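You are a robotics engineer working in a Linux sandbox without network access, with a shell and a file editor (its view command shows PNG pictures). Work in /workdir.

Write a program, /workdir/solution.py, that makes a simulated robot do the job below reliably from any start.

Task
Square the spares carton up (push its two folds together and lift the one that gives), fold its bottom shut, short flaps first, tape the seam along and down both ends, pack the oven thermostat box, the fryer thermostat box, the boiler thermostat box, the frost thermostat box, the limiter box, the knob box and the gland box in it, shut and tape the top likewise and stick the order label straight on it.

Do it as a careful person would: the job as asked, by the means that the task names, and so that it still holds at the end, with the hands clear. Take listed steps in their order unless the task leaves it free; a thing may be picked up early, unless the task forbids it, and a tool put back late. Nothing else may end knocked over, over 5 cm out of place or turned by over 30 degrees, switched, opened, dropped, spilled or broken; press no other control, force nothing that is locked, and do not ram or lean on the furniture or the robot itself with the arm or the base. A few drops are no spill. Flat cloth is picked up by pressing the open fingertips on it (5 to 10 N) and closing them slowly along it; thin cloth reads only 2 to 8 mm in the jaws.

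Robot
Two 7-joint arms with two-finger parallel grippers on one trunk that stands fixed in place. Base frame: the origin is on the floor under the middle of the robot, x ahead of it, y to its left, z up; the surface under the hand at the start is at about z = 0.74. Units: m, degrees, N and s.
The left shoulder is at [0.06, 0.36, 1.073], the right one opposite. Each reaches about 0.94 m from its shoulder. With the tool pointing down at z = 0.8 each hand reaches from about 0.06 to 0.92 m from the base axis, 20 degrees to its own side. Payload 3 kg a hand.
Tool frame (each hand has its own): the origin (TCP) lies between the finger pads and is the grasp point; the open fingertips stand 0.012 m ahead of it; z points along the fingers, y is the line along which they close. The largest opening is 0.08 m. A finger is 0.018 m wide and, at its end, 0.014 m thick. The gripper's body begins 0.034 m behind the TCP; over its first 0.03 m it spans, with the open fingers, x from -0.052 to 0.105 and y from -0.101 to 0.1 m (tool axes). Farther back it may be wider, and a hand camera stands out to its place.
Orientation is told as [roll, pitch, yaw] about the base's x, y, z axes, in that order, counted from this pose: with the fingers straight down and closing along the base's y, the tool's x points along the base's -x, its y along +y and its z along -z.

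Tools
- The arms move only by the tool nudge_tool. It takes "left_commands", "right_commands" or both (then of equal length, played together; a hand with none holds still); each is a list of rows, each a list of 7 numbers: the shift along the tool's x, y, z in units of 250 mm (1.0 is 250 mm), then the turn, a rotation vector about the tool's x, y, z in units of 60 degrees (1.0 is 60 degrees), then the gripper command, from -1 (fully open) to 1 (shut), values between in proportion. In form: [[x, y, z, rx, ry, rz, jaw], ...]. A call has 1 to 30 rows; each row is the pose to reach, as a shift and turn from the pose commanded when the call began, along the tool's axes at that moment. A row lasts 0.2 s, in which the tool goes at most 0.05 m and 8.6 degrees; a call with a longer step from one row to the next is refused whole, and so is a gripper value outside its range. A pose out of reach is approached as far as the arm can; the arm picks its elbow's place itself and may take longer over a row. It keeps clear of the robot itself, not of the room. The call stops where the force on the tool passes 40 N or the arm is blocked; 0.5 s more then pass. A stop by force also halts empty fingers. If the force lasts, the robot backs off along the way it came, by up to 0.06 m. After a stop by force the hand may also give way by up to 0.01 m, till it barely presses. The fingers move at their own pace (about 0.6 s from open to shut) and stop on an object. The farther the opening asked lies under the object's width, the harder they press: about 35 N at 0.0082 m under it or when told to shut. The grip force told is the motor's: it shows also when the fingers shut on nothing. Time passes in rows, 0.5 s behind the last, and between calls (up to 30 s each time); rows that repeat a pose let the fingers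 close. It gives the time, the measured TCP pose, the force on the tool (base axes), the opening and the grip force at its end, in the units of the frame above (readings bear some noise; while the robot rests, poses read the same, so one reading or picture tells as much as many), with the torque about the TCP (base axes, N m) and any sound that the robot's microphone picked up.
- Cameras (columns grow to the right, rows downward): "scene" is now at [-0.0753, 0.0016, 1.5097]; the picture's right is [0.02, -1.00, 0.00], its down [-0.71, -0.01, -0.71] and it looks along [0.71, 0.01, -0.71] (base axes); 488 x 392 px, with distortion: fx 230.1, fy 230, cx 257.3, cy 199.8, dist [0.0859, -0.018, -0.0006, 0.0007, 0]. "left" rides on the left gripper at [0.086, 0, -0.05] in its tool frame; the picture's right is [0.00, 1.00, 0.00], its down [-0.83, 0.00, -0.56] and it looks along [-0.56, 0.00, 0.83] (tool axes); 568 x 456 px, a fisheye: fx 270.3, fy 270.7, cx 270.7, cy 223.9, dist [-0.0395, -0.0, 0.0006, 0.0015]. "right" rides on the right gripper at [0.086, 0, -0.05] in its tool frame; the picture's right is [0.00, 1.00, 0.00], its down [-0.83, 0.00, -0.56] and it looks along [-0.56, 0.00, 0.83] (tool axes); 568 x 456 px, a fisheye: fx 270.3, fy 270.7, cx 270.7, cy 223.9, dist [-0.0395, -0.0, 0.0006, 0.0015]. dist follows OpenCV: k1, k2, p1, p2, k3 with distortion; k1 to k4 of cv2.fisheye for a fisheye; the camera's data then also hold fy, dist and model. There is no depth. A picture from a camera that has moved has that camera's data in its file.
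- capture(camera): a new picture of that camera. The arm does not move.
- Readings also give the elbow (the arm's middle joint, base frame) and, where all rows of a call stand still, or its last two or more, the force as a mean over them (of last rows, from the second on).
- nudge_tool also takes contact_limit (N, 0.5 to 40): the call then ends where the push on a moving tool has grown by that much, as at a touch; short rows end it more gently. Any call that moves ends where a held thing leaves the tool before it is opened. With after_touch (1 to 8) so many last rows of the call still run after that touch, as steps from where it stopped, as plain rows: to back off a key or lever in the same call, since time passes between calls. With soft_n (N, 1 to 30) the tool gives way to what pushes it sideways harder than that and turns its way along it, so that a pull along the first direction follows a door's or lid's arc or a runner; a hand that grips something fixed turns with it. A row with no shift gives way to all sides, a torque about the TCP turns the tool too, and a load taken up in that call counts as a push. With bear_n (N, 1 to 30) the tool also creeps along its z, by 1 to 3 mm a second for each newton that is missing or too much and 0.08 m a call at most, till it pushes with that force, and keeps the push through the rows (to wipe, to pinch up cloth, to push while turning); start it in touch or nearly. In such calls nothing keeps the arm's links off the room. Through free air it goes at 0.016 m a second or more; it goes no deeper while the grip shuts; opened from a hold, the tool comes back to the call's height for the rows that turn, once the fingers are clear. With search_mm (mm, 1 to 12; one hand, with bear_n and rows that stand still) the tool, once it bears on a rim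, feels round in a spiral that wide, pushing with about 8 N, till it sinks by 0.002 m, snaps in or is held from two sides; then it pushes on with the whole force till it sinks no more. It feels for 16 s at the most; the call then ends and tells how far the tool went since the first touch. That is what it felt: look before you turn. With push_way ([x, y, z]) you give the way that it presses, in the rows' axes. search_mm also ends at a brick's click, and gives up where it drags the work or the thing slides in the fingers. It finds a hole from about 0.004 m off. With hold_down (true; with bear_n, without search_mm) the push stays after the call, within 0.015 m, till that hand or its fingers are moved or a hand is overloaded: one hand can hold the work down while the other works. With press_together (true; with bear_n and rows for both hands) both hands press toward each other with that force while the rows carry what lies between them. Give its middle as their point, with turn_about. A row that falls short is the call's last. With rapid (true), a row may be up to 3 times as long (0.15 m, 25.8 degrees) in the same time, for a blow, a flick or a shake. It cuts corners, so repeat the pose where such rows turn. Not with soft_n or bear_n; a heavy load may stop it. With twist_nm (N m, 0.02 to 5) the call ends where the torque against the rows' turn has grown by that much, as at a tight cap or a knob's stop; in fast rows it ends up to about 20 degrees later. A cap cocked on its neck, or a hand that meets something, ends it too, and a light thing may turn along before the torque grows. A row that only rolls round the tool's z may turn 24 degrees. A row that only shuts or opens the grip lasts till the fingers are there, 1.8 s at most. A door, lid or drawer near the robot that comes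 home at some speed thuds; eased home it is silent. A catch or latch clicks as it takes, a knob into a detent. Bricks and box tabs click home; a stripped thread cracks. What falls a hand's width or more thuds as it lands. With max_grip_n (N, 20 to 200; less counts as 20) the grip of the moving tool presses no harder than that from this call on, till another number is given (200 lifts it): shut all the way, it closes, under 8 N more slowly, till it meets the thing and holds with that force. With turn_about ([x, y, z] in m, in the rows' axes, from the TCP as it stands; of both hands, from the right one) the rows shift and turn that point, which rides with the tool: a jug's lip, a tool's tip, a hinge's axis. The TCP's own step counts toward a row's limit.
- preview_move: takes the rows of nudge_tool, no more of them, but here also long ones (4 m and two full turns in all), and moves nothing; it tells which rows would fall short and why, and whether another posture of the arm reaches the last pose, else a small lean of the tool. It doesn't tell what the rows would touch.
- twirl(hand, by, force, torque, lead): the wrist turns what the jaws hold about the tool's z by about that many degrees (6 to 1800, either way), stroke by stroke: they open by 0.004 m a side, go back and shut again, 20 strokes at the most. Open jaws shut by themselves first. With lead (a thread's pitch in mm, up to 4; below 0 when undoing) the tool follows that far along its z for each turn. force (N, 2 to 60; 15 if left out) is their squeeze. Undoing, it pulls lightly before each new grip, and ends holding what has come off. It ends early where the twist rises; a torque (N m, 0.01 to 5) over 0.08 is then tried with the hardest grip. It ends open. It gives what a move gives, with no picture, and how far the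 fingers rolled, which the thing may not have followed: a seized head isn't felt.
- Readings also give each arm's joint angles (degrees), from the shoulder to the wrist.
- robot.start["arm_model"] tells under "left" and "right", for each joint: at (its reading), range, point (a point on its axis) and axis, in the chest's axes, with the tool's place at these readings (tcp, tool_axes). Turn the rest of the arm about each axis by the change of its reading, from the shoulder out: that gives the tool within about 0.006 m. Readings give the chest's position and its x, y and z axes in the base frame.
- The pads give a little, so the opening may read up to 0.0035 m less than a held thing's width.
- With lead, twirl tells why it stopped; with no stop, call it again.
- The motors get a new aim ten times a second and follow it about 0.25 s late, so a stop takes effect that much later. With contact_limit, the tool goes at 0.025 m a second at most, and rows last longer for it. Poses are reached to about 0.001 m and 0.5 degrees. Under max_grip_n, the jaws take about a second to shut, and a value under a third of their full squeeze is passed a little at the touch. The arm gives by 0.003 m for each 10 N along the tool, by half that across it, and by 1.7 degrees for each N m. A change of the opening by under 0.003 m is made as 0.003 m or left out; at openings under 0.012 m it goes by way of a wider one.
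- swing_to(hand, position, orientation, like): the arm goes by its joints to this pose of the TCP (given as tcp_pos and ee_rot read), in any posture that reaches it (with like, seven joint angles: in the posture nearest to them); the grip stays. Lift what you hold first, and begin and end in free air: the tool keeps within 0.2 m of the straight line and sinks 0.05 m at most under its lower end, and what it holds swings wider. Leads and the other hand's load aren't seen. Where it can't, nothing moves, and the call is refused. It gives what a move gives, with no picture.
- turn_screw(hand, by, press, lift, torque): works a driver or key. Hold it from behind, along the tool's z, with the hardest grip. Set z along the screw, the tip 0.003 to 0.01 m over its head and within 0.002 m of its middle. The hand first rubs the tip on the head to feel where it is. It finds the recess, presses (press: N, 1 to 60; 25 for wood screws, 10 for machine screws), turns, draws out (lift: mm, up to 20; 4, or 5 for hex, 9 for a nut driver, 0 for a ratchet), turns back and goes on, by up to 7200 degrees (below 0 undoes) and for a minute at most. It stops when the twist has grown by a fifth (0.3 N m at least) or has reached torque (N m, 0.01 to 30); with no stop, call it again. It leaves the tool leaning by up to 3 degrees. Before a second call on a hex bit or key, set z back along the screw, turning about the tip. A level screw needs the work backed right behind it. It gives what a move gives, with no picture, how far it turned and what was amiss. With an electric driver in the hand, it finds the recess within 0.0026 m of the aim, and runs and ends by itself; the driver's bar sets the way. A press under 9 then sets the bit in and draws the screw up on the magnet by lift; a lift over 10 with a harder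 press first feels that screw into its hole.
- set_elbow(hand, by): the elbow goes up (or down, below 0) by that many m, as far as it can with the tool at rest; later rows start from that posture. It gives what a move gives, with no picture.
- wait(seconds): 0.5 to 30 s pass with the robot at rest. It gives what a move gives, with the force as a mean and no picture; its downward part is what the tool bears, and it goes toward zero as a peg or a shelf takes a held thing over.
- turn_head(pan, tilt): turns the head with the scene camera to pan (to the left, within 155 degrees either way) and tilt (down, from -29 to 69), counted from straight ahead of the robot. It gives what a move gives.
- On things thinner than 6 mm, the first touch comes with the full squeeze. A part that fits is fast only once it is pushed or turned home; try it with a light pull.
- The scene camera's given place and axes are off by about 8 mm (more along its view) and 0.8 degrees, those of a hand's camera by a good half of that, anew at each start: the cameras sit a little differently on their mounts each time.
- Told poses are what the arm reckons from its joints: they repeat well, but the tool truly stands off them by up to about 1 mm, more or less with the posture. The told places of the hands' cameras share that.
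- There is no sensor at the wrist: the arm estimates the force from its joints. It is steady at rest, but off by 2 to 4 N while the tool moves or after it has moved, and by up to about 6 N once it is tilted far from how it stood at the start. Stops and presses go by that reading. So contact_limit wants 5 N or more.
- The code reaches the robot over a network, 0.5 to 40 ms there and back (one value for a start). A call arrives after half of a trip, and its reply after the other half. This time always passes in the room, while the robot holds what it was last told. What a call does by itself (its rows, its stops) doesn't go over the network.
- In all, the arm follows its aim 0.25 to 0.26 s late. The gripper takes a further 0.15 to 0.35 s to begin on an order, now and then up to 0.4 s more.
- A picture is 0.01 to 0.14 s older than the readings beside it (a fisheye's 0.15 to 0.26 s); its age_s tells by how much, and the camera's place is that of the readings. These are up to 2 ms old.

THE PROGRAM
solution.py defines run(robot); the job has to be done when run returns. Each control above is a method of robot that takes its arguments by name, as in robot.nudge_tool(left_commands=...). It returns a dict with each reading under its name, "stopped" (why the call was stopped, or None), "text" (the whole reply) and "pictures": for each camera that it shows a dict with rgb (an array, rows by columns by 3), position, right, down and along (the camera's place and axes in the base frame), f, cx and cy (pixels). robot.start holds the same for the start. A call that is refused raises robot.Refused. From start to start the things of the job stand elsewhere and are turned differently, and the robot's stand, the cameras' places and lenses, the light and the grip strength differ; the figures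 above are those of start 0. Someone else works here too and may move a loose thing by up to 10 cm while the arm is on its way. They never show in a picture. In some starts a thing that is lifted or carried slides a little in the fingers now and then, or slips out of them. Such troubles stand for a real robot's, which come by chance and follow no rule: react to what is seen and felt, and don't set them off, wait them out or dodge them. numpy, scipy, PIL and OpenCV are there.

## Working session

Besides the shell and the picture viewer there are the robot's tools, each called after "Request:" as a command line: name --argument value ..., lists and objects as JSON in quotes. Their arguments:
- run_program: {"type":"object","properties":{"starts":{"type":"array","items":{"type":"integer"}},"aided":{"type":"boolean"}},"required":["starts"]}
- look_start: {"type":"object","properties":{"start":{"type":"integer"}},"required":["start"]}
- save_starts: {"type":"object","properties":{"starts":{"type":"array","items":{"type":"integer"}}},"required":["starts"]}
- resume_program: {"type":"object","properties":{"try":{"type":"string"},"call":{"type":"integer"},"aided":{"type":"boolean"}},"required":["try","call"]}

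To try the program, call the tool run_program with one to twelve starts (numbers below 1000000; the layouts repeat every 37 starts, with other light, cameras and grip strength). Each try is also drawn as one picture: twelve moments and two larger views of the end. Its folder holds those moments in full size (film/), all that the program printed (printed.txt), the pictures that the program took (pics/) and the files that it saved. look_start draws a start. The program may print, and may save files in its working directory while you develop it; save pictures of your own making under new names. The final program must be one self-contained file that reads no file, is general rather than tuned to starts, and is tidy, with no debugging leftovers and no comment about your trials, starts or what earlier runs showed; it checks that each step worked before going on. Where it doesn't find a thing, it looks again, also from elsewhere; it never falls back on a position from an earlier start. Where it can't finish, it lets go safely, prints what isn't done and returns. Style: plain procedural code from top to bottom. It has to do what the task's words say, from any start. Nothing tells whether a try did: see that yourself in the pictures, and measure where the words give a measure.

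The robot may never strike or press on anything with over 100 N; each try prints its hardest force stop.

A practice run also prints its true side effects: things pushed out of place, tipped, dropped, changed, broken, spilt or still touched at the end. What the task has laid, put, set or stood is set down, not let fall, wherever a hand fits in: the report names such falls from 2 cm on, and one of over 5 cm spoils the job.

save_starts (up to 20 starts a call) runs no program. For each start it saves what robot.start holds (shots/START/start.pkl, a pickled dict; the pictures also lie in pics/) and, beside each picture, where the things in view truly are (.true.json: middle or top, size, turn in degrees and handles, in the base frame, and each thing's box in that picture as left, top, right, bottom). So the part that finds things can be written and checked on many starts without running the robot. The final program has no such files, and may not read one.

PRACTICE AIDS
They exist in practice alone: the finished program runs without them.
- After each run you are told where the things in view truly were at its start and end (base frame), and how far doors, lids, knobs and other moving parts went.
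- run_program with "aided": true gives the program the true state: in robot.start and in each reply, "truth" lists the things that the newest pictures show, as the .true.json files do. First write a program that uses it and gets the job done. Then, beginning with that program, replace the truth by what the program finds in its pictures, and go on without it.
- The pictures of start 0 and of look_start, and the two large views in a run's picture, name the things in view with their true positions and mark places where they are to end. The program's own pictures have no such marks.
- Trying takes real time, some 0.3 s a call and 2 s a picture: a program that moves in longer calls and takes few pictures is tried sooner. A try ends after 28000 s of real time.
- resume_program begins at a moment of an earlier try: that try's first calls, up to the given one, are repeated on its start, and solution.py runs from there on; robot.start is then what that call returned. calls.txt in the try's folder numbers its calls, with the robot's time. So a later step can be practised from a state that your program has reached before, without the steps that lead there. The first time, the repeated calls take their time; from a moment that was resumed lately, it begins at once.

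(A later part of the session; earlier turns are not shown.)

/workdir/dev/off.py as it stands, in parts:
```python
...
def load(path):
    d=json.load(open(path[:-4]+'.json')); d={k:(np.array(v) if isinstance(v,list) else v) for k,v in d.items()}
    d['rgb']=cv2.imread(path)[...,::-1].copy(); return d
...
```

```bash
cd /workdir/dev; for f in base.py s4.py s5.py t1.py gunlib.py t2.py t3.py t4.py l1.py l2.py; do echo "#### $f"; cat $f; done
```

```text
#### base.py
import numpy as np, cv2, time, pickle, os
from scipy.spatial.transform import Rotation as Rot

R0 = np.diag([-1.0, 1.0, -1.0])
class G: pass
S = G()
def A(*v): return np.array(v, float)
def unit(v):
    v = np.asarray(v, float); return v / np.linalg.norm(v)
def rpy(r, p, y): return Rot.from_euler('xyz', [r, p, y], degrees=True).as_matrix() @ R0
def to_rpy(R): return Rot.from_matrix(R @ R0.T).as_euler('xyz', degrees=True)
def rot(axis, deg): return Rot.from_rotvec(unit(axis) * np.radians(deg)).as_matrix()
def frame(z, y):
    z = unit(z); y = np.asarray(y, float); y = unit(y - z * (y @ z)); return np.column_stack([np.cross(y, z), y, z])
def look(pos_cam, target, right):
    al = unit(np.asarray(target) - pos_cam); r = np.asarray(right, float); r = unit(r - al * (r @ al)); d = np.cross(al, r)
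    C = np.column_stack([r, d, al]); Ct = np.array([[0, 1, 0], [-0.827, 0, -0.562], [-0.562, 0, 0.827]]).T
    R = Rot.from_matrix(C @ Ct.T).as_matrix()
    return np.asarray(pos_cam) - R @ A(0.086, 0, -0.05), R
def init(robot):
    S.robot = robot; S.r = robot.start; S.cmd = {}; S.jaw = {}; S.n = 0
    for h in ('left', 'right'):
        S.cmd[h] = pose(h)
        o = S.r[h + '_opening']
        S.jaw[h] = 1.0 if S.r[h + '_finger_force'] > 8 else jawv(o)
def jawv(o): return float(np.clip(1 - o / 0.04, -1, 1))
def pose(h): return np.array(S.r[h + '_tcp_pos'], float), rpy(*S.r[h + '_ee_rot'])
def force(h): return np.array(S.r[h + '_ft_force'], float)
def show(tag=''):
    r = S.r
    print(f"[{tag}] t={r['clock']} stop={r['stopped']}")
    for h in ('left', 'right'):
        print('   ', h, r[h + '_tcp_pos'], r[h + '_ee_rot'], 'F', r[h + '_ft_force'], 'T', r[h + '_ft_torque'], 'o', r[h + '_opening'], r[h + '_finger_force'], 'q', r[h + '_joint angles'])
    extra = [l for l in r['text'].split('\n') if not l.startswith(('left_', 'right_', 'clock', 'chest', 'head', 'pictures'))]
    if extra: print('    >>', ' | '.join(extra))
def interp(a, b, n):
    rv = Rot.from_matrix(a[1].T @ b[1]).as_rotvec()
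    return [(a[0] + (b[0] - a[0]) * k / n, a[1] @ Rot.from_rotvec(rv * k / n).as_matrix()) for k in range(1, n + 1)]
def split(R):
    """tilt (rotation vector) and twist (degrees) of a hand orientation"""
    ax = np.cross(A(0, 0, -1), R[:, 2]); n = np.linalg.norm(ax)
    tilt = ax / n * np.arctan2(n, -R[2, 2]) if n > 1e-9 else np.zeros(3)
    M = Rot.from_rotvec(-tilt).as_matrix() @ R @ R0
    return tilt, np.degrees(np.arctan2(M[1, 0], M[0, 0]))
def join(tilt, twist): return Rot.from_rotvec(tilt).as_matrix() @ rpy(0, 0, twist)
def near(a, ref): return ref + (a - ref + 180) % 360 - 180
SIDE = {'left': 1, 'right': -1}
def between(h, a, b):
    """start, span and size of the way from pose a to pose b"""
    (t0, w0), (t1, w1) = split(a[1]), split(b[1]); w0, w1 = near(w0, -20 * SIDE[h]), near(w1, -20 * SIDE[h])
    way = lambda s: (a[0] + (b[0] - a[0]) * s, join(t0 + (t1 - t0) * s, w0 + (w1 - w0) * s))
    return way, np.linalg.norm(b[0] - a[0]), np.degrees(np.linalg.norm(t1 - t0)) + abs(w1 - w0)
def play(paths, jaws=None, **kw):
    """paths: {hand: [(p,R),...]} equal lengths."""
    jaws = jaws or {}
    n = len(next(iter(paths.values())))
    size = 20 if any(np.linalg.norm(Rot.from_matrix(S.cmd[h][1].T @ R).as_rotvec()) > 2.6 for h in paths for p, R in paths[h]) else 30
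    for i in range(0, n, size):
        args = {}
        for h, path in paths.items():
            p0, Rc = S.cmd[h]; rows = []
            for k, (p, R) in enumerate(path[i:i + size]):
                j = jaws.get(h, S.jaw[h]); j = j[i + k] if isinstance(j, list) else j
                rows.append([*map(float, Rc.T @ (p - p0) / 0.25), *map(float, np.degrees(Rot.from_matrix(Rc.T @ R).as_rotvec()) / 60), float(j)])
            args[h + '_commands'] = rows; S.jaw[h] = rows[-1][6]
        S.r = S.robot.nudge_tool(**args, **kw); lost = False
        for l in S.r['text'].split('\n'):
            if 'out of reach' in l or 'short by' in l: print('!!', l[:200]); lost = True
        for h, path in paths.items():
            end = path[i:i + size][-1]
            S.cmd[h] = pose(h) if (S.r['stopped'] or (lost and h + ' hand out' in S.r['text']) or 'bear_n' in kw or 'soft_n' in kw) else end
        if S.r['stopped']: print('!! STOP', S.r['stopped'][:90])
        if S.r['stopped'] or lost: return False
    return True
def go(step=0.04, turn=8, jaws=None, hold=0, kw=None, **targets):
    """targets: hand=(p,R) or list of them"""
    T = {h: (t if isinstance(t, list) else [t]) for h, t in targets.items()}
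    cur = {h: S.cmd[h] for h in T}; paths = {h: [] for h in T}
    for k in range(len(next(iter(T.values())))):
        nxt = {h: (np.asarray(T[h][k][0], float), cur[h][1] if T[h][k][1] is None else T[h][k][1]) for h in T}
        ways = {h: between(h, cur[h], nxt[h]) for h in T}
        n = max(int(np.ceil(max(d / step, a / turn, 1) - 1e-6)) for w, d, a in ways.values())
        for h in T: paths[h] += [ways[h][0](i / n) for i in range(1, n + 1)]
        cur = nxt
    for h in T: paths[h] += [cur[h]] * hold
    return play(paths, jaws, **(kw or {}))
travel = go
def rel(h, d, **kw): return go(**{h: (S.cmd[h][0] + np.asarray(d, float), None)}, **kw)
def grip(h, opening, rows=2, **kw): return play({h: [S.cmd[h]] * rows}, {h: jawv(opening)}, **kw)
def swing(h, p, R, like=None):
    a = dict(hand=h, position=[float(v) for v in p], orientation=[float(v) for v in to_rpy(R)])
    if like is not None: a['like'] = [float(v) for v in like]
    S.r = S.robot.swing_to(**a); S.cmd[h] = (np.asarray(p, float), R)
    if S.r['stopped']: S.cmd[h] = pose(h)
def snap(cam, tag=None):
    r = S.robot.capture(camera=cam); S.r = {**S.r, **r, 'stopped': S.r['stopped']}
    pic = r['pictures'][cam]
    if tag:
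        pickle.dump({'pic': pic, 'truth': r.get('truth'), 'r': {k: v for k, v in r.items() if k not in ('pictures',)}}, open(f'{tag}.pkl', 'wb'))
    return pic
def truth(r=None):
    t = (r or S.r).get('truth') or []
    if isinstance(t, dict): t = t.get('things', t)
    return {x['name']: x for x in t}
def brief(tag=''):
    r = S.r; T = truth(); out = []
    short = lambda n: ''.join(w[0] for w in n[14:].split())
    for n, t in sorted(T.items()):
        if n.startswith('spares carton') and 'now' in t: out.append(f"{short(n)}={t['now']}")
        elif n in ('spares carton', 'red tape gun'): out.append(f"{n.split()[-1]}={t['centre']} y{t['yaw']} t{t['tilt']}")
        elif n == 'spares carton inside': out.append(f"in={t['top']} y{t['yaw']}")
    f = lambda v: '[' + ' '.join(f'{x:.4f}' for x in v) + ']'
    g = lambda v: '[' + ' '.join(f'{x:.1f}' for x in v) + ']'
    snd = [l for l in r['text'].split('\n') if not l.startswith(('left', 'right', 'clock', 'chest', 'head', 'pictures', 'taken'))]
    print(f"{tag} t={r['clock']} {'STOP ' + str(r['stopped']) if r['stopped'] else ''} L{f(r['left_tcp_pos'])} F{g(r['left_ft_force'])} o{r['left_opening']} R{f(r['right_tcp_pos'])} F{g(r['right_ft_force'])} o{r['right_opening']}", ' | '.join(snd))
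    if out: print('      ', ' '.join(out))
def mini(tag, *names):
    T = truth(); g = lambda v: '[' + ' '.join(f'{x:.1f}' for x in v) + ']'
    short = {''.join(w[0] for w in n[14:].split()): t['now'] for n, t in T.items() if n.startswith('spares carton') and 'now' in t}
    if 'lw' not in short and 'bw' in short: short['lw'] = round(180 - short['bw'], 1)
    if 'lw' not in short and 'rw' in short: short['lw'] = short['rw']
    c = T.get('spares carton inside', {})
    print(tag, 'STOP ' + S.r['stopped'][:70] if S.r['stopped'] else '', g(force('left')), g(force('right')), ' '.join(f'{n}={short.get(n)}' for n in names), c.get('top'), c.get('yaw'))
def home(h, p, R):
    s = SIDE[h]; az = np.degrees(np.arctan2(-s * (p[1] - s * 0.36), p[0] - 0.06)); w = near(split(R)[1], -s * 65)
    swing(h, p, R, like=[az, 10, 0, 120, 0, 50, az + s * w])
#### s4.py
ALL = ('lw', 'lbf', 'rbf', 'fbf', 'bbf')
def run(robot):
    init(robot); D = rpy(0, 0, 0); snap('scene'); st('start', *ALL)
    P, th = corners(); c = P.mean(0); H = 0.9265; c[2] = H; print(c)
    def at(a, o, roll=35, dA=0.054, r=0.032, back=0.0):
        out = {}
        for h in ('left', 'right'):
            inn = A(0, -SIDE[h], 0); s, k = np.sin(np.radians(a)), np.cos(np.radians(a))
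            R = edge_R(inn, 72) @ rot(Z, -roll * SIDE[h]); e = R[:, 1] * np.sign(R[2, 1]); assert e[0] < 0
            p = c - 0.004 * Z - (0.12 + back) * inn + r * (s * inn + k * Z) + 0.004 * (-k * inn + s * Z) + A(dA - 0.085, 0, 0)
            out[h] = (p + (o / 2 + 0.014) * e + 0.009 * R[:, 0] - 0.012 * R[:, 2], R)
        return out
    def seq(L): return {h: [x[h] for x in L] for h in ('left', 'right')}
    go(**at(40, 0.08, back=0.04), jaws={'left': -1, 'right': -1})
    go(**seq([at(a, 0.08) for a in (40, 60, 75, 94, 108)]), step=0.006, hold=1); snap('scene'); st('held', *ALL)
    def curl(o0, r0, o1, r1, n, a=108):
        k = np.arange(1, n + 1) / n; j = [jawv(o0 + (o1 - o0) * s) for s in np.minimum(k + 1 / n, 1)]
        play(seq([at(a, o0 + (o1 - o0) * s, r0 + (r1 - r0) * s) for s in k]), {'left': j, 'right': j}); snap('scene'); st(f'o{o1} r{r1}', *ALL); print(S.r['left_opening'], S.r['left_finger_force'])
    curl(0.08, 35, 0.068, 60, 6); curl(0.068, 60, 0.044, 62, 7); curl(0.044, 62, 0.016, 64, 8); print(qq())
    curl(0.016, 64, 0.08, 45, 12, 96)
    go(**at(66, 0.08, 45), step=0.01); snap('scene'); st('lift', *ALL)
    go(**at(66, 0.08, 45, back=0.06), step=0.01); snap('scene'); st('out', *ALL)
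#### s5.py
ALL = ('lw', 'lbf', 'rbf', 'fbf', 'bbf')
def run(robot):
    init(robot); D = rpy(0, 0, 0); snap('scene')
    P, th = corners(); c = P.mean(0); u = unit(P[1] - P[0]); n = np.cross(Z, u)
    go(left=(S.cmd['left'][0] + A(0, 0.05, 0.12), None), right=(S.cmd['right'][0] + A(0, -0.08, 0.1), None)); print(qq(), split(S.cmd['left'][1]), split(S.cmd['right'][1]))
    g = (P[2] + P[3]) / 2 + 0.002 * n; g[2] = 0.995; R = down(-u); print(to_rpy(R))
    go(left=(g + 0.07 * Z, R), jaws={'left': jawv(0.05)}); print(qq()); go(left=(g, R), step=0.02); grip('left', -0.01, 2, max_grip_n=20)
    T = rot(Z, 90 - np.degrees(np.arctan2(n[1], n[0]))); g2 = A(0.60, 0.02, c[2]) + T @ (g - c)
    go(left=[(g + 0.004 * Z, R), (g2 + 0.004 * Z, T @ R), (g2, T @ R)], step=0.01, turn=3)
    grip('left', 0.05, 2); rel('left', (0, 0, 0.07)); snap('scene'); st('free', *ALL); print(qq())
    P, th = corners(); c = P.mean(0); c[2] = 0.9265; print(c)
    def at(a, r=0.045, lean=72, back=0, up=0):
        out = {}
        for h in ('left', 'right'):
            inn = A(0, -SIDE[h], 0); b = a[h == 'right']; s, k = np.sin(np.radians(b)), np.cos(np.radians(b)); R = edge_R(inn, lean)
            rr = r - 0.006 * s
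            e = c - (0.085 + back) * inn + rr * (s * inn + k * Z) + 0.004 * (-k * inn + s * Z) + up * Z
            out[h] = (e - R @ A(0.009 if b < 90 - lean else -0.009, 0, 0.012), R)
        return out
    def seq(L): return {h: [x[h] for x in L] for h in ('left', 'right')}
    go(left=(A(0.6, 0.2, 1.08), D)); go(**at((0, 20), back=0.04, up=0.1), jaws={'left': jawv(0.06), 'right': jawv(0.06)}); print(qq())
    go(**at((0, 20), back=0.02)); go(**at((0, 20)), step=0.008); snap('scene'); st('touch', *ALL)
    for L in (((5, 35), (15, 50)), ((30, 62), (50, 75)), ((75, 88), (95, 95))):
        go(**seq([at(a) for a in L]), step=0.005, hold=1); snap('scene'); st(f'fold', *ALL)
    go(**seq([at((a, a)) for a in range(80, 10, -15)]), step=0.012); go(**at((20, 20), back=0.06, up=0.1)); snap('scene'); st(f'back', *ALL)
    P, th = corners(); c = P.mean(0); c[2] = 0.9305; print(c)
    travel(left=(c + A(-0.09, 0, 0.12), D), right=(A(0.612, -0.342, 0.95), D), jaws={'left': -1, 'right': jawv(0.06)}); print(qq())
    for z, op in ((0.055, 0.08), (0.035, 0.065), (0.02, 0.05), (0.006, 0.04)):
        go(left=(c + A(-0.09, 0, z), D), jaws={'left': jawv(op)}, step=0.008, hold=1); snap('scene'); st(f'z{z}', *ALL)
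    go(right=(A(0.612, -0.342, 0.769), D), step=0.02, hold=1)
    grip('right', -0.01, 4, max_grip_n=200)
    go(right=(A(0.612, -0.342, 1.0), D), step=0.02); snap('scene'); st('gun', *ALL)
#### t1.py
ALL = ('lw', 'lbf', 'rbf', 'fbf', 'bbf')
def run(robot):
    init(robot); D = rpy(0, 0, 0); S.cmd['left'] = (A(0.508, -0.002, 0.9365), D); S.jaw['left'] = jawv(0.04)
    go(left=(A(0.508, 0.0, 1.03), D), step=0.015, jaws={'left': -1}); snap('scene'); st('up', *ALL)
    P, th = corners(); c = P.mean(0); c[2] = 0.9265; print(c)
    def tent(a): return (c + A(-0.095, 0, 0.072 * np.cos(np.radians(a)) + 0.004 * np.sin(np.radians(a)) + 0.012), D), min(0.08, 2 * (0.085 - 0.072 * np.sin(np.radians(a)) + 0.004 * np.cos(np.radians(a))))
    go(left=(c + A(-0.095, 0, 0.1), D)); go(left=tent(42)[0], step=0.01, hold=1)
    for L in (range(45, 62, 3), range(63, 97, 3)):
        play({'left': [tent(a)[0] for a in L]}, {'left': [jawv(tent(min(a + 3, 90))[1]) for a in L]}); snap('scene'); st('tent', *ALL)
    P, th = corners(); c = P.mean(0); print(c); m = A(-1, 0, 0)
    p, R = gun(c * A(1, 1, 0) + A(0.15, 0, 1.0), m, -10)
    go(right=[(A(0.68, -0.3, 1.15), D), (p + A(0, -0.1, 0), R), (p, R)]); snap('scene'); snap('right'); snap('left'); gb('over'); print(qq()); tt()
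#### gunlib.py

def gun(roller, m, beta):
    b=np.radians(beta); m=unit(m); z=A(0,0,1)
    g1=-(np.cos(b)*z+np.sin(b)*m); g2=-np.cos(b)*m+np.sin(b)*z
    Gm=np.column_stack([g1,g2,np.cross(g1,g2)])
    return np.asarray(roller)-Gm@A(0.182,-0.035,0), Gm@R0
def gb(tag):
    r=S.r; snd = [l for l in r['text'].split('\n') if not l.startswith(('left', 'right', 'clock', 'chest', 'head', 'pictures', 'taken'))]
    p,R=pose('right'); e=p+R@R0@A(0.182,-0.035,0)
    print(tag, np.round(e,4), 'F', r['right_ft_force'], 'Tz', round(float(A(*r['right_ft_torque'])@R[:,2]),2), r['right_opening'], 'FL', r['left_ft_force'], snd)
def gt(tag):
    snap('scene'); t=truth().get('red tape gun')
    if t:
        p,R=pose('right'); d=(R@R0).T@(A(*t['handles'][0])-p); print('     grip: slide', round(1000*(0.052-np.hypot(d[0],d[1])),1), 'twist', round(np.degrees(np.arctan2(d[1],-d[0])),1), 'z', round(1000*d[2],1))
def tt():
    for n,t in truth().items():
        if 'tape' in n: print('     ',{k:v for k,v in t.items() if k not in ('box',)})
#### t2.py
ALL = ('lw', 'lbf', 'rbf', 'fbf', 'bbf')
def run(robot):
    init(robot); D = rpy(0, 0, 0); S.jaw['right'] = 1; m = A(-1, 0, 0); S.cmd['left'] = (S.cmd['left'][0] - 0.006 * Z, D); S.jaw['left'] = jawv(0.026)
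    X, Y, T = 0.719, 0.0258, 0.9305; r = 0.012
    def G(x, z, b): return gun(A(x, Y, z), m, b)
    go(right=[G(X + 0.03, 1.0, 3), G(X + 0.03, T - 0.055, 3)], step=0.02, hold=1); gb('down')
    for d in (-0.003, -0.006, -0.009, -0.013, -0.02):
        go(right=G(X + r + d, T - 0.055, 3), step=0.003, hold=2); gb(f'in{d}')
    gt('')
    for z in (0.035, 0.015, 0.0, -0.007, -0.013):
        go(right=G(X + r - 0.02, T - z, 3), step=0.005, hold=2); gb(f'up{z}')
    gt('')
    for x in (0.01, 0.04, 0.07):
        go(right=G(X - x, T + 0.0095, 10), step=0.005, hold=2); gb(f'top{x}')
    gt('')
    for dz in (0.008, 0.05):
        rel('left', (0, 0, dz), step=0.005, hold=2); snap('scene'); st('up', *ALL)
    go(left=(A(0.45, 0.25, 1.05), D))
    go(left=look(A(0.68, 0.17, 1.02), A(0.70, 0.028, 0.94), A(1, 0, 0))); snap('left')
    go(left=look(A(0.8, 0.17, 0.95), A(0.72, 0.028, 0.93), A(1, -0.5, 0))); snap('left')
    go(right=G(X - 0.07, T + 0.03, 10), step=0.003, hold=2); gb(f'lift'); snap('left'); st('lift', *ALL)
#### t3.py
ALL = ('lw', 'lbf', 'rbf', 'fbf', 'bbf')
def run(robot):
    init(robot); D = rpy(0, 0, 0); S.jaw['right'] = 1; m = A(-1, 0, 0)
    X, Y, T = 0.719, 0.0258, 0.9305; r = 0.0125; N = X - 0.248
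    def G(x, z, b, sag=0):
        p, R = gun(A(x, Y + 0.03 * (X - x) * 0.7, z), m, b); return p + 0.003 * (R @ R0)[:, 0] * -1, R @ rot(Z, -sag)
    def sag(): return max(0, (S.r['right_opening'] - 0.0218) / 0.0003)
    S.cmd['right'] = gun(A(X - 0.07, Y, T + 0.0095), m, 10)
    print(to_rpy(G(N, T, 70, 10)[1]), to_rpy(G(N, T, 80, 0)[1]))
    hold = lambda z: (A(0.56, Y + 0.056, T + z) - edge_R((0, -1, 0), 58) @ A(-0.009, 0, 0.012), edge_R((0, -1, 0), 58))
    go(left=[(A(0.48, 0.2, 1.03), D), hold(0.05)], jaws={'left': -1}); go(left=hold(-0.008), step=0.008, hold=1); gb('hold')
    go(right=G(N + 0.008, T + 0.008, 10), step=0.012, hold=2); gb('top')
    go(right=[G(N - 0.005, T + 0.014, 10), G(N - 0.022, T + 0.012, 10)], step=0.012); go(right=[G(N - 0.025, T + 0.008, 50, 4), G(N - 0.025, T, 101, 9)], hold=2); gb('turned'); print(qq()); gt('')
    s = sag(); print(s)
    go(right=G(N - 0.025, T - 0.008, 101, s), step=0.004, hold=2); gb('edge')
    for d in (0.001, 0.005):
        go(right=G(N - r + d, T - 0.008, 101, s), step=0.003, hold=2); gb(f'in{d}')
    gt('')
    for z in (0.02, 0.035, 0.055):
        go(right=G(N - r + 0.005, T - z, 101, s), step=0.005, hold=2); gb(f'dn{z}')
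    gt('')
    for b, s, d in ((80, 9, 0.002), (60, 7, 0.002), (50, 5, 0.001), (40, 3, 0.001), (33, 2, 0.003), (27, 2, 0.006)):
        go(right=G(N - r - d, T - 0.055, b, s), step=0.005, turn=4, hold=2); gb(f'b{b}')
    go(right=G(N - 0.06, T - 0.055, 27), step=0.005, hold=2); gb('away'); gt(''); st('end', *ALL)
#### t4.py
ALL = ('lw', 'lbf', 'rbf', 'fbf', 'bbf')
def run(robot):
    init(robot); D = rpy(0, 0, 0); S.jaw['right'] = 1; m = A(-1, 0, 0)
    X, Y, T = 0.719, 0.0258, 0.9305; r = 0.0125; N = X - 0.248
    def G(x, z, b, sag=0):
        p, R = gun(A(x, Y + 0.03 * (X - x) * 0.7, z), m, b); return p + 0.003 * (R @ R0)[:, 0] * -1, R @ rot(Z, -sag)
    S.cmd['right'] = G(N - r + 0.005, T - 0.055, 101); snap('scene'); st('start', *ALL)
    for b in (80, 60, 50, 42, 36, 30, 24):
        off = max(r, 0.0273 * np.cos(np.radians(111.5 - 90 + b)))
        go(right=G(N - off + 0.006, T - 0.055, b), step=0.005, turn=4, hold=2); gb(f'b{b}')
    gt(''); st('end', *ALL)
    for z in (0.065, 0.08):
        go(right=G(N - off + 0.006, T - z, b), step=0.005, turn=4, hold=2); gb(f'z{z}')
    go(right=G(N - 0.06, T - 0.07, 27), step=0.005, hold=2); gb('away'); gt(''); st('end', *ALL)
    rel('left', (0, 0, 0.05), step=0.005, hold=2)
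    go(left=(A(0.45, 0.25, 1.05), D))
    go(left=look(A(0.42, 0.2, 0.95), A(0.46, 0.03, 0.88), A(1, 0, 0))); snap('left')
#### l1.py
def LR(yaw,tau,side=1):
    d=A(np.cos(np.radians(yaw)),np.sin(np.radians(yaw)),0); z=d*np.cos(np.radians(tau))-A(0,0,np.sin(np.radians(tau))); x=side*np.cross(A(0,0,1),d)
    return np.column_stack([x,np.cross(z,x),z])
def lb(tag):
    r=S.r; snd = [l for l in r['text'].split('\n') if not l.startswith(('left', 'right', 'clock', 'chest', 'head', 'pictures', 'taken'))]
    f=r['right_ft_force']; snap('left'); t=truth().get('order label',{})
    print(tag, r['right_tcp_pos'], f, r['right_opening'], snd, t.get('centre'), t.get('yaw'), t.get('tilt'), t.get('foot_top_z'))
def run(robot):
    init(robot); D = rpy(0, 0, 0); S.jaw['right'] = 1
    p,R=S.cmd['right']
    go(right=[(p+A(0,-0.12,0.08),R),(A(0.612,-0.342,0.95),D),(A(0.610,-0.342,0.79),D)], left=[(A(0.45,0.2,1.05),None),(A(0.45,0.1,1.05),D),(A(0.45,0.1,1.05),D)])
    go(right=(A(0.610,-0.342,0.7695),D),step=0.005,hold=1); gb('down'); grip('right',0.06,3); rel('right',(0,0,0.1)); snap('scene'); tt()
    go(left=look(A(0.50,-0.33,0.87),A(0.64,-0.49,0.81),A(0.75,0.66,0)),right=(A(0.6,-0.6,0.9),LR(75,33))); print(qq())
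    g=A(0.618+0.009,-0.485-0.038+0.008,0.815); R=LR(75,33); d=unit(R[:,2]*A(1,1,0))
    go(right=(g-0.04*d,R),jaws={'right':jawv(0.03)}); go(right=(g,R),step=0.01,hold=1); lb('in'); print(qq())
    grip('right',-0.01,3,max_grip_n=20); lb('shut')
    for v in ((0,0,0.015),(0,0,0.02),(0.01,0,0.03),(0.01,0,0.04),(0,0,0.04)):
        rel('right',v,step=0.005,hold=1); lb('up')
    go(right=(S.cmd['right'][0],LR(75,0))); lb('level'); snap('right')
#### l2.py
def LR(yaw,tau,side=1):
    d=A(np.cos(np.radians(yaw)),np.sin(np.radians(yaw)),0); z=d*np.cos(np.radians(tau))-A(0,0,np.sin(np.radians(tau))); x=side*np.cross(A(0,0,1),d)
    return np.column_stack([x,np.cross(z,x),z])
def lb(tag):
    r=S.r; snd = [l for l in r['text'].split('\n') if not l.startswith(('left', 'right', 'clock', 'chest', 'head', 'pictures', 'taken'))]
    f=r['right_ft_force']; snap('left'); t=truth().get('order label',{})
    print(tag, r['right_tcp_pos'], f, r['right_opening'], snd, t.get('centre'), t.get('yaw'), t.get('tilt'), t.get('foot_top_z'))
def run(robot):
    init(robot); D = rpy(0, 0, 0); S.jaw['right'] = 1; T=0.9305; R=LR(73,0); S.cmd['right']=(S.cmd['right'][0],LR(75,0))
    go(left=[(A(0.45,0.0,1.08),D),(A(0.6,0.15,1.08),D)])
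    g=A(0.573,-0.042,T); V=look(A(0.70,0.13,1.0),A(0.61,-0.02,0.945),A(1,-0.6,0))
    go(left=[V,V],right=[(A(0.58,-0.3,1.02),R),(g+0.07*Z,R)]); lb('over'); print(qq())
    for z in (0.045,0.032,0.022):
        go(right=(g+z*Z,R),step=0.005,hold=1); lb(f'z{z}')
    snap('right')
    P=rpy(0,0,-180); P=edge_R((0,-1,0),20)
    go(left=[(A(0.66,0.1,1.05),P),(A(0.645,0.0,T+0.04),P)],jaws={'left':1}); print(qq())
    go(left=(A(0.645,0.0,T+0.011),P),step=0.005,hold=1); lb('press'); print(S.r['left_ft_force']); snap('right')
    grip('right',0.02,3); lb('open'); snap('right')
    for k in range(3):
        rel('right',-0.012*R[:,2],step=0.004,hold=1); lb('out'); snap('right')
    rel('right',-0.06*R[:,2]); rel('left',(0,0,0.05)); go(left=V); lb('free')
```

```bash
cd /workdir; cat dev/lp.py dev/cam.py dev/v1.py; ls runs | tail -5; cat runs/047_start5/printed.txt; cat runs/047_start5/calls.txt | cut -c1-150; cat runs/048_start5/printed.txt
```

```text
import sys,glob,os,cv2,numpy as np
# lp.py scale cols sel [run] [crop=cam:x0,y0,x1,y1]: montage of last run's pictures -> view/a.png ; sel: 'all' | python slice | comma list, optional cam prefix l/r/s ; hand cams are turned 180
sc,cols,sel=float(sys.argv[1]),int(sys.argv[2]),sys.argv[3]
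run=sorted(glob.glob('/workdir/runs/*/'))[-1]; crops={}; out='a'; flip=True
for a in sys.argv[4:]:
    if ':' in a: c,v=a.split(':'); crops[c]=list(map(int,v.split(',')))
    elif a=='noflip': flip=False
    elif a[0].isdigit(): run=sorted(glob.glob('/workdir/runs/'+a+'*/'))[-1]
    else: out=a
fs=[f for f in sorted(glob.glob(run+'pics/*.png')) if not os.path.basename(f).startswith('000')]
if sel[0] in 'lrs': fs=[f for f in fs if os.path.basename(f).split('_')[1][0]==sel[0]]; sel=sel[1:] or 'all'
if sel!='all': fs=eval('fs['+sel+']') if ':' in sel else [fs[int(i)] for i in sel.split(',')]
ims=[]
for f in fs:
    im=cv2.imread(f); cam=os.path.basename(f).split('_')[1][0]
    if cam!='s' and flip: im=im[::-1,::-1].copy()
    if cam in crops: c=crops[cam]; im=im[c[1]:c[3],c[0]:c[2]]
    s=sc*(1 if not ims else ims[0].shape[0]/sc/im.shape[0])
    im=cv2.resize(im,None,fx=s,fy=s,interpolation=cv2.INTER_CUBIC if s>1 else cv2.INTER_AREA)
    cv2.putText(im,os.path.basename(f)[:-4],(3,12),0,0.4,(0,255,255),1); ims.append(im)
H=max(i.shape[0] for i in ims);W=max(i.shape[1] for i in ims)
ims=[cv2.copyMakeBorder(i,0,H-i.shape[0],0,W-i.shape[1],cv2.BORDER_CONSTANT) for i in ims]
while len(ims)%cols: ims.append(np.zeros_like(ims[0]))
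im=np.vstack([np.hstack(ims[i:i+cols]) for i in range(0,len(ims),cols)]); cv2.imwrite('/workdir/view/'+out+'.png',im); print(run,len(fs),im.shape)

def cam_axes(pic): return np.column_stack([pic['right'], pic['down'], pic['along']])
def project(pic, P):
    P = np.asarray(P, float); q = (P.reshape(-1, 3) - pic['position']) @ cam_axes(pic); k = pic['dist']
    if pic['model'] == 'fisheye':
        r = np.hypot(q[:, 0], q[:, 1]) + 1e-12; t = np.arctan2(r, q[:, 2]); t2 = t * t
        s = t * (1 + t2 * (k[0] + t2 * (k[1] + t2 * (k[2] + t2 * k[3])))) / r; x, y = q[:, 0] * s, q[:, 1] * s
    else:
        z = np.maximum(q[:, 2], 1e-3); a, b = q[:, 0] / z, q[:, 1] / z; r2 = np.minimum(a * a + b * b, 4.0)
        s = 1 + r2 * (k[0] + r2 * (k[1] + r2 * k[4]))
        x = a * s + 2 * k[2] * a * b + k[3] * (r2 + 2 * a * a); y = b * s + k[2] * (r2 + 2 * b * b) + 2 * k[3] * a * b
    return np.column_stack([pic['f'] * x + pic['cx'], pic['fy'] * y + pic['cy']]).reshape(P.shape[:-1] + (2,))
def rays(pic, uv):
    uv = np.asarray(uv, float).reshape(-1, 2); K = np.array([[pic['f'], 0, pic['cx']], [0, pic['fy'], pic['cy']], [0, 0, 1]]); k = np.asarray(pic['dist'], float)
    if pic['model'] == 'fisheye':
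        x, y = (uv[:, 0] - pic['cx']) / pic['f'], (uv[:, 1] - pic['cy']) / pic['fy']; td = np.hypot(x, y) + 1e-12; t = td.copy()
        for _ in range(8): t = td / (1 + t * t * (k[0] + t * t * (k[1] + t * t * (k[2] + t * t * k[3]))))
        d = np.column_stack([np.sin(t) * x / td, np.sin(t) * y / td, np.cos(t)])
    else:
        n = cv2.undistortPoints(uv.reshape(-1, 1, 2), K, k).reshape(-1, 2); d = np.column_stack([n, np.ones(len(n))]); d /= np.linalg.norm(d, axis=1)[:, None]
    return d @ cam_axes(pic).T
def on_plane(pic, uv, z):
    d = rays(pic, uv); return pic['position'] + d * ((z - pic['position'][2]) / d[:, 2])[:, None]
def ortho(pic, origin, ex, ey, w, h, res):
    """picture of the plane through origin; columns along ex, rows along ey"""
    i, j = np.meshgrid(np.arange(w), np.arange(h))
    P = np.asarray(origin) + res * (i[..., None] * np.asarray(ex) + j[..., None] * np.asarray(ey))
    uv = project(pic, P).astype(np.float32)
    return cv2.remap(pic['rgb'], uv[..., 0], uv[..., 1], cv2.INTER_LINEAR)
def run(robot):
    init(robot); D = rpy(0, 0, 0); log = []
    def shot(cam):
        p = snap(cam); log.append({'cam': cam, 'pic': p, 'truth': S.r.get('truth'), 'pose': {h: pose(h) for h in SIDE}})
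    go(right=(A(0.45, -0.42, 1.12), D), left=(A(0.52, 0.42, 1.12), D)); shot('right'); shot('left')
    go(right=(A(0.30, -0.62, 1.08), D), left=(A(0.30, 0.66, 1.08), D)); shot('scene')
    c = truth()['spares carton inside']; y = np.radians(c['yaw']); u = A(np.cos(y), np.sin(y), 0); m = A(*c['top']) + 0.045 * np.cross(Z, u) + 0.085 * u; m[2] = 0
    for h, s in SIDE.items():
        for yaw, back, z in ((0, 0.02, 1.04), (90, 0.07, 1.05), (175, 0.0, 0.96)):
            R = rpy(0, 0, -s * yaw); go(**{h: (m + back * R[:, 0] + z * Z, R)}); shot(h)
        go(**{h: (A(0.66, s * 0.36, 1.02), D)}); shot(h); print(qq())
    pickle.dump(log, open('log.pkl', 'wb'))
045_start5
046_start13
046_start3
047_start5
048_start5
qL[ 4 21  8 123 14 34 91] qR[ 13 19 -3 124 20 37 84]
   !! stopped in row 8 (left hand): the force on the tool passed its limit at 40 N (the readings are from after the stop); the commanded pose is now the measured one []
push F [-1 18 1] [-0 -17 2] lag [-1 -9 -0] [-2 9 -1] th=2  [591 70 829] -90.0 tilt 0 
open F [-2 7 -2] [-1 -7 2] lag [-1 -2 0] [-1 3 -1] th=40  [591 53 848] -90.0 tilt 10 
[0.636, 0.068, 0.763] qL[ 2 32 12 122 19 25 85] qR[ 16 25 -2 122 22 32 85]
open F [-2 0 -2] [-1 -2 -2] lag [0 -1 -0] [-0 0 -0] th=90  [590 -20 887] -90.0 tilt 43 
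[0.635, 0.039, 0.824] qL[-27 30 40 120 59 44 50] qR[ 5 22  9 122 45 38 66]
   !! stopped in row 7 (left hand): the force on the tool passed its limit at 41 N (the readings are from after the stop); the commanded pose is now the measured one []
open F [-2 -1 -3] [-1 -1 -2] lag [0 0 0] [0 0 0] th=68  [597 15 964] -92.0 tilt 48 
[0.641, 0.079, 0.905] qL[-29 34 43 118 66 49 45] qR[ 1 23 11 121 52 41 60]
Traceback (most recent call last):
  File "solution.py", line 327, in run
    square_up(middle - 0.018 * np.cross(Z, way(yaw)), yaw, spot)
    ~~~~~~~~~^^^^^^^^^^^^^^^^^^^^^^^^^^^^^^^^^^^^^^^^^^^^^^^^^^^
  File "solution.py", line 309, in square_up
    need(clasp(u, 0.02), 'the carton did not open between the hands')
    ~~~~^^^^^^^^^^^^^^^^^^^^^^^^^^^^^^^^^^^^^^^^^^^^^^^^^^^^^^^^^^^^^
  File "solution.py", line 170, in need
    raise Trouble(otherwise)
<run_path>.Trouble: the carton did not open between the hands
1 2.4 s nudge_tool
2 2.4 s capture
3 5.5 s nudge_tool
4 7.8 s nudge_tool
5 9.5 s nudge_tool
6 9.5 s capture
7 13.1 s nudge_tool
8 13.1 s capture
9 17.0 s nudge_tool
10 17.0 s capture
11 18.8 s nudge_tool
12 18.9 s capture
13 19.8 s nudge_tool
14 20.7 s nudge_tool
15 21.6 s nudge_tool
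16 22.6 s nudge_tool
17 23.5 s nudge_tool
18 24.4 s nudge_tool
19 25.3 s nudge_tool
20 26.3 s nudge_tool
21 27.2 s nudge_tool
22 28.1 s nudge_tool
in0 F [-2 0 -2] [-1 -2 -0] lag [-0 -1 -0] [-0 0 0] th=91  [591 -21 887] -90.0 tilt 43 
91.0
in1 F [-3 4 0] [-2 -4 2] lag [-0 -2 -1] [0 2 -1] th=92  [591 -22 887] -90.0 tilt 44 
91.6
in2 F [-2 6 3] [-1 -5 3] lag [-0 -3 -2] [0 3 -2] th=92  [591 -22 887] -90.0 tilt 44 
92.5
in3 F [-4 10 6] [-3 -7 5] lag [-0 -4 -3] [-0 3 -3] th=93  [591 -24 887] -90.0 tilt 44 
93.4
out0 F [-1 4 1] [-1 -3 1] lag [-0 -1 -1] [-1 1 -1] th=92  [591 -22 887] -90.0 tilt 44 
91.6
out1 F [-1 -0 -2] [-2 -1 -2] lag [1 1 1] [0 -0 1] th=88  [590 -19 888] -90.0 tilt 42 
88.5
out2 F [-3 -1 -2] [-1 -2 -1] lag [0 0 0] [0 0 1] th=84  [590 -14 893] -90.0 tilt 41 
84.0
out3 F [-2 0 -2] [-1 -1 -2] lag [1 0 0] [1 -1 1] th=80  [590 -9 898] -90.0 tilt 39 
79.6
out4 F [-0 1 -1] [-1 -1 -2] lag [0 0 0] [0 0 1] th=75  [590 -4 903] -90.0 tilt 37 
74.8
out5 F [-1 -1 0] [-1 -1 -1] lag [0 1 0] [0 -1 0] th=70  [590 1 907] -90.0 tilt 35 
70.5
in0 F [-1 -1 -0] [-2 -1 -1] lag [0 0 0] [-0 -1 0] th=76  [590 -6 901] -90.0 tilt 38 
76.5
in1 F [-1 0 -0] [-1 -1 -2] lag [0 0 1] [0 0 0] th=82  [590 -12 895] -90.0 tilt 40 
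82.2
in2 F [-3 3 -2] [-1 -2 -2] lag [1 0 1] [-0 1 0] th=88  [590 -18 889] -90.0 tilt 42 
87.7
in3 F [-3 4 1] [-1 -5 1] lag [-0 -2 -1] [-0 1 -1] th=92  [591 -22 887] -90.0 tilt 44 
91.9
in4 F [-5 10 8] [-3 -8 7] lag [-0 -5 -4] [-0 4 -4] th=94  [591 -25 887] -90.0 tilt 44 
94.5
```

```bash
cd /workdir; python3 - <<'E'
import json,pickle
t=json.load(open('shots/5/pics/000_scene.true.json'))
t=t.get('things',t) if isinstance(t,dict) else t
for x in t: print({k:v for k,v in x.items() if k!='box'})
s=pickle.load(open('shots/5/start.pkl','rb')); print(s.keys())
E
cat dev/pr.sh; cat dev/kin.py | head -40
```

```text
{'name': 'spares carton', 'centre': [0.635, 0.07, 0.742], 'size': [0.24, 0.101, 0.004], 'yaw': -90.0, 'tilt': 0, 'foot_top_z': [0.74, 0.743]}
{'name': 'oven thermostat box', 'centre': [0.53, 0.245, 0.76], 'size': [0.052, 0.074, 0.04], 'yaw': -113.0, 'tilt': 0, 'foot_top_z': [0.74, 0.78]}
{'name': 'spares carton inside', 'top': [0.59, 0.07, 0.828], 'size': [0.228, 0.158], 'yaw': -90.0}
{'name': 'fryer thermostat box', 'centre': [0.645, 0.265, 0.76], 'size': [0.052, 0.074, 0.04], 'yaw': -93.0, 'tilt': 0, 'foot_top_z': [0.74, 0.78]}
{'name': 'boiler thermostat box', 'centre': [0.841, 0.105, 0.76], 'size': [0.052, 0.074, 0.04], 'yaw': 126.0, 'tilt': 0, 'foot_top_z': [0.74, 0.78]}
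{'name': 'frost thermostat box', 'centre': [0.593, 0.42, 0.76], 'size': [0.052, 0.074, 0.04], 'yaw': 90.0, 'tilt': 0, 'foot_top_z': [0.74, 0.78]}
{'name': 'limiter box', 'centre': [0.909, 0.337, 0.758], 'size': [0.046, 0.06, 0.036], 'yaw': 97.0, 'tilt': 0, 'foot_top_z': [0.74, 0.776]}
{'name': 'knob box', 'centre': [0.897, 0.27, 0.761], 'size': [0.048, 0.05, 0.042], 'yaw': -177.0, 'tilt': 0, 'foot_top_z': [0.74, 0.782]}
{'name': 'gland box', 'centre': [0.822, 0.192, 0.755], 'size': [0.046, 0.06, 0.03], 'yaw': 82.0, 'tilt': 0, 'foot_top_z': [0.74, 0.77]}
{'name': 'order label', 'centre': [0.675, -0.485, 0.815], 'size': [0.076, 0.114, 0.0], 'yaw': -90.0, 'tilt': 0, 'foot_top_z': [0.814, 0.816]}
{'name': 'spares carton back bottom flap', 'centre': [0.541, -0.1, 0.752], 'handles': [[0.506, -0.139, 0.752]], 'moves': 'turns', 'axis': [0.0, -1.0, 0.0], 'pivot': [0.584, -0.1, 0.752], 'now': 0.0, 'shut_open': [90.0, 0.0]}
{'name': 'spares carton back wall', 'centre': [0.635, -0.1, 0.752], 'moves': 'turns', 'axis': [-1.0, 0.0, 0.0], 'pivot': [0.635, -0.22, 0.75], 'now': 178.0, 'shut_open': [90.0, 0.0]}
{'name': 'spares carton front bottom flap', 'centre': [0.541, 0.07, 0.742], 'handles': [[0.506, 0.109, 0.742]], 'moves': 'turns', 'axis': [0.0, 1.0, 0.0], 'pivot': [0.584, 0.07, 0.742], 'now': 0.0, 'shut_open': [90.0, 0.0]}
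{'name': 'spares carton back top flap', 'centre': [0.729, -0.1, 0.752], 'handles': [[0.764, -0.1, 0.752]], 'moves': 'turns', 'axis': [0.0, 1.0, 0.0], 'pivot': [0.686, -0.1, 0.752], 'now': 0.0, 'shut_open': [90.0, 0.0]}
{'name': 'red tape gun', 'centre': [0.654, -0.325, 0.769], 'size': [0.307, 0.125, 0.058], 'yaw': 0.0, 'tilt': 0, 'foot_top_z': [0.74, 0.798], 'handles': [[0.56, -0.342, 0.769]]}
{'name': 'spares carton left bottom flap', 'centre': [0.545, 0.105, 0.749], 'handles': [[0.51, 0.078, 0.75]], 'moves': 'turns', 'axis': [0.0, -1.0, 0.03], 'pivot': [0.588, 0.105, 0.749], 'now': 0.0, 'shut_open': [90.0, 0.0]}
dict_keys(['stopped', 'text', 'clock', 'left_tcp_pos', 'left_ee_rot', 'left_ft_force', 'left_ft_torque', 'left_opening', 'left_finger_force', 'left_joint angles', 'left_elbow', 'right_tcp_pos', 'right_ee_rot', 'right_ft_force', 'right_ft_torque', 'right_opening', 'right_finger_force', 'right_joint angles', 'right_elbow', 'chest position', 'chest axes', 'head pan, tilt', 'pictures', 'arm_model'])
#!/bin/bash
d=$(ls -d /workdir/runs/*/ | sort | tail -1); [ -n "$1" ] && d=$(ls -d /workdir/runs/$1*/)
sed -e 's/left joints allow a turn[^|]*| right joints allow a turn[^]]*\]//' -e 's/spares carton //g' $d/printed.txt | grep -v '^ *>> *$'
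import numpy as np, pickle
from scipy.spatial.transform import Rotation as Rot
from base import *
st=pickle.load(open('/workdir/shots/5/start.pkl','rb'))
AM=st['arm_model']; CH=np.array(st['chest position'])
def rodr(a,t):
    K=np.array([[0,-a[2],a[1]],[a[2],0,-a[0]],[-a[1],a[0],0]]); return np.eye(3)+np.sin(t)*K+(1-np.cos(t))*K@K
def fk(h,q):
    m=AM[h]; R=np.eye(3); t=np.zeros(3); pts=[];axs=[]
    for i in range(7):
        a=unit(m['axis'][i]); p=np.array(m['point'][i])
        pts.append(R@p+t+CH); axs.append(R@a)
        Ri=rodr(a,np.radians(q[i]-m['at'][i])); t=R@(p-Ri@p)+t; R=R@Ri
    return R@np.array(m['tcp'])+t+CH, R@np.array(m['tool_axes']).T, np.array(pts), np.array(axs)
def ik(h,p,R,q0,it=100,margin=3):
    q=np.array(q0,float); rg=np.array(AM[h]['range'])
    for k in range(it):
        P,Q,pts,axs=fk(h,q)
        e=np.r_[p-P,0.3*Rot.from_matrix(R@Q.T).as_rotvec()]
        if np.linalg.norm(e)<3e-4: return q,True
        J=np.vstack([np.cross(axs,P-pts).T,0.3*axs.T])
        dq=J.T@np.linalg.solve(J@J.T+1e-4*np.eye(6),e)
        dq*=min(1,0.3/np.abs(dq).max())
        q=np.clip(q+np.degrees(dq),rg[:,0]+margin,rg[:,1]-margin)
    return q,False
if __name__=='__main__':
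    for h in AM:
        print(np.round(fk(h,[0,0,0,90,0,90,0])[0],3)); print(np.round(fk(h,[0,0,0,90,0,90,0])[1],2));print(np.round(fk(h,[0,0,0,90,0,90,0])[2],3));print(np.round(fk(h,[0,0,0,90,0,90,0])[3],2))
    print(fk('right',[66.2, 56.4, -72.8, 119.6, 55.0, 43.2, 47.7])[0])
```

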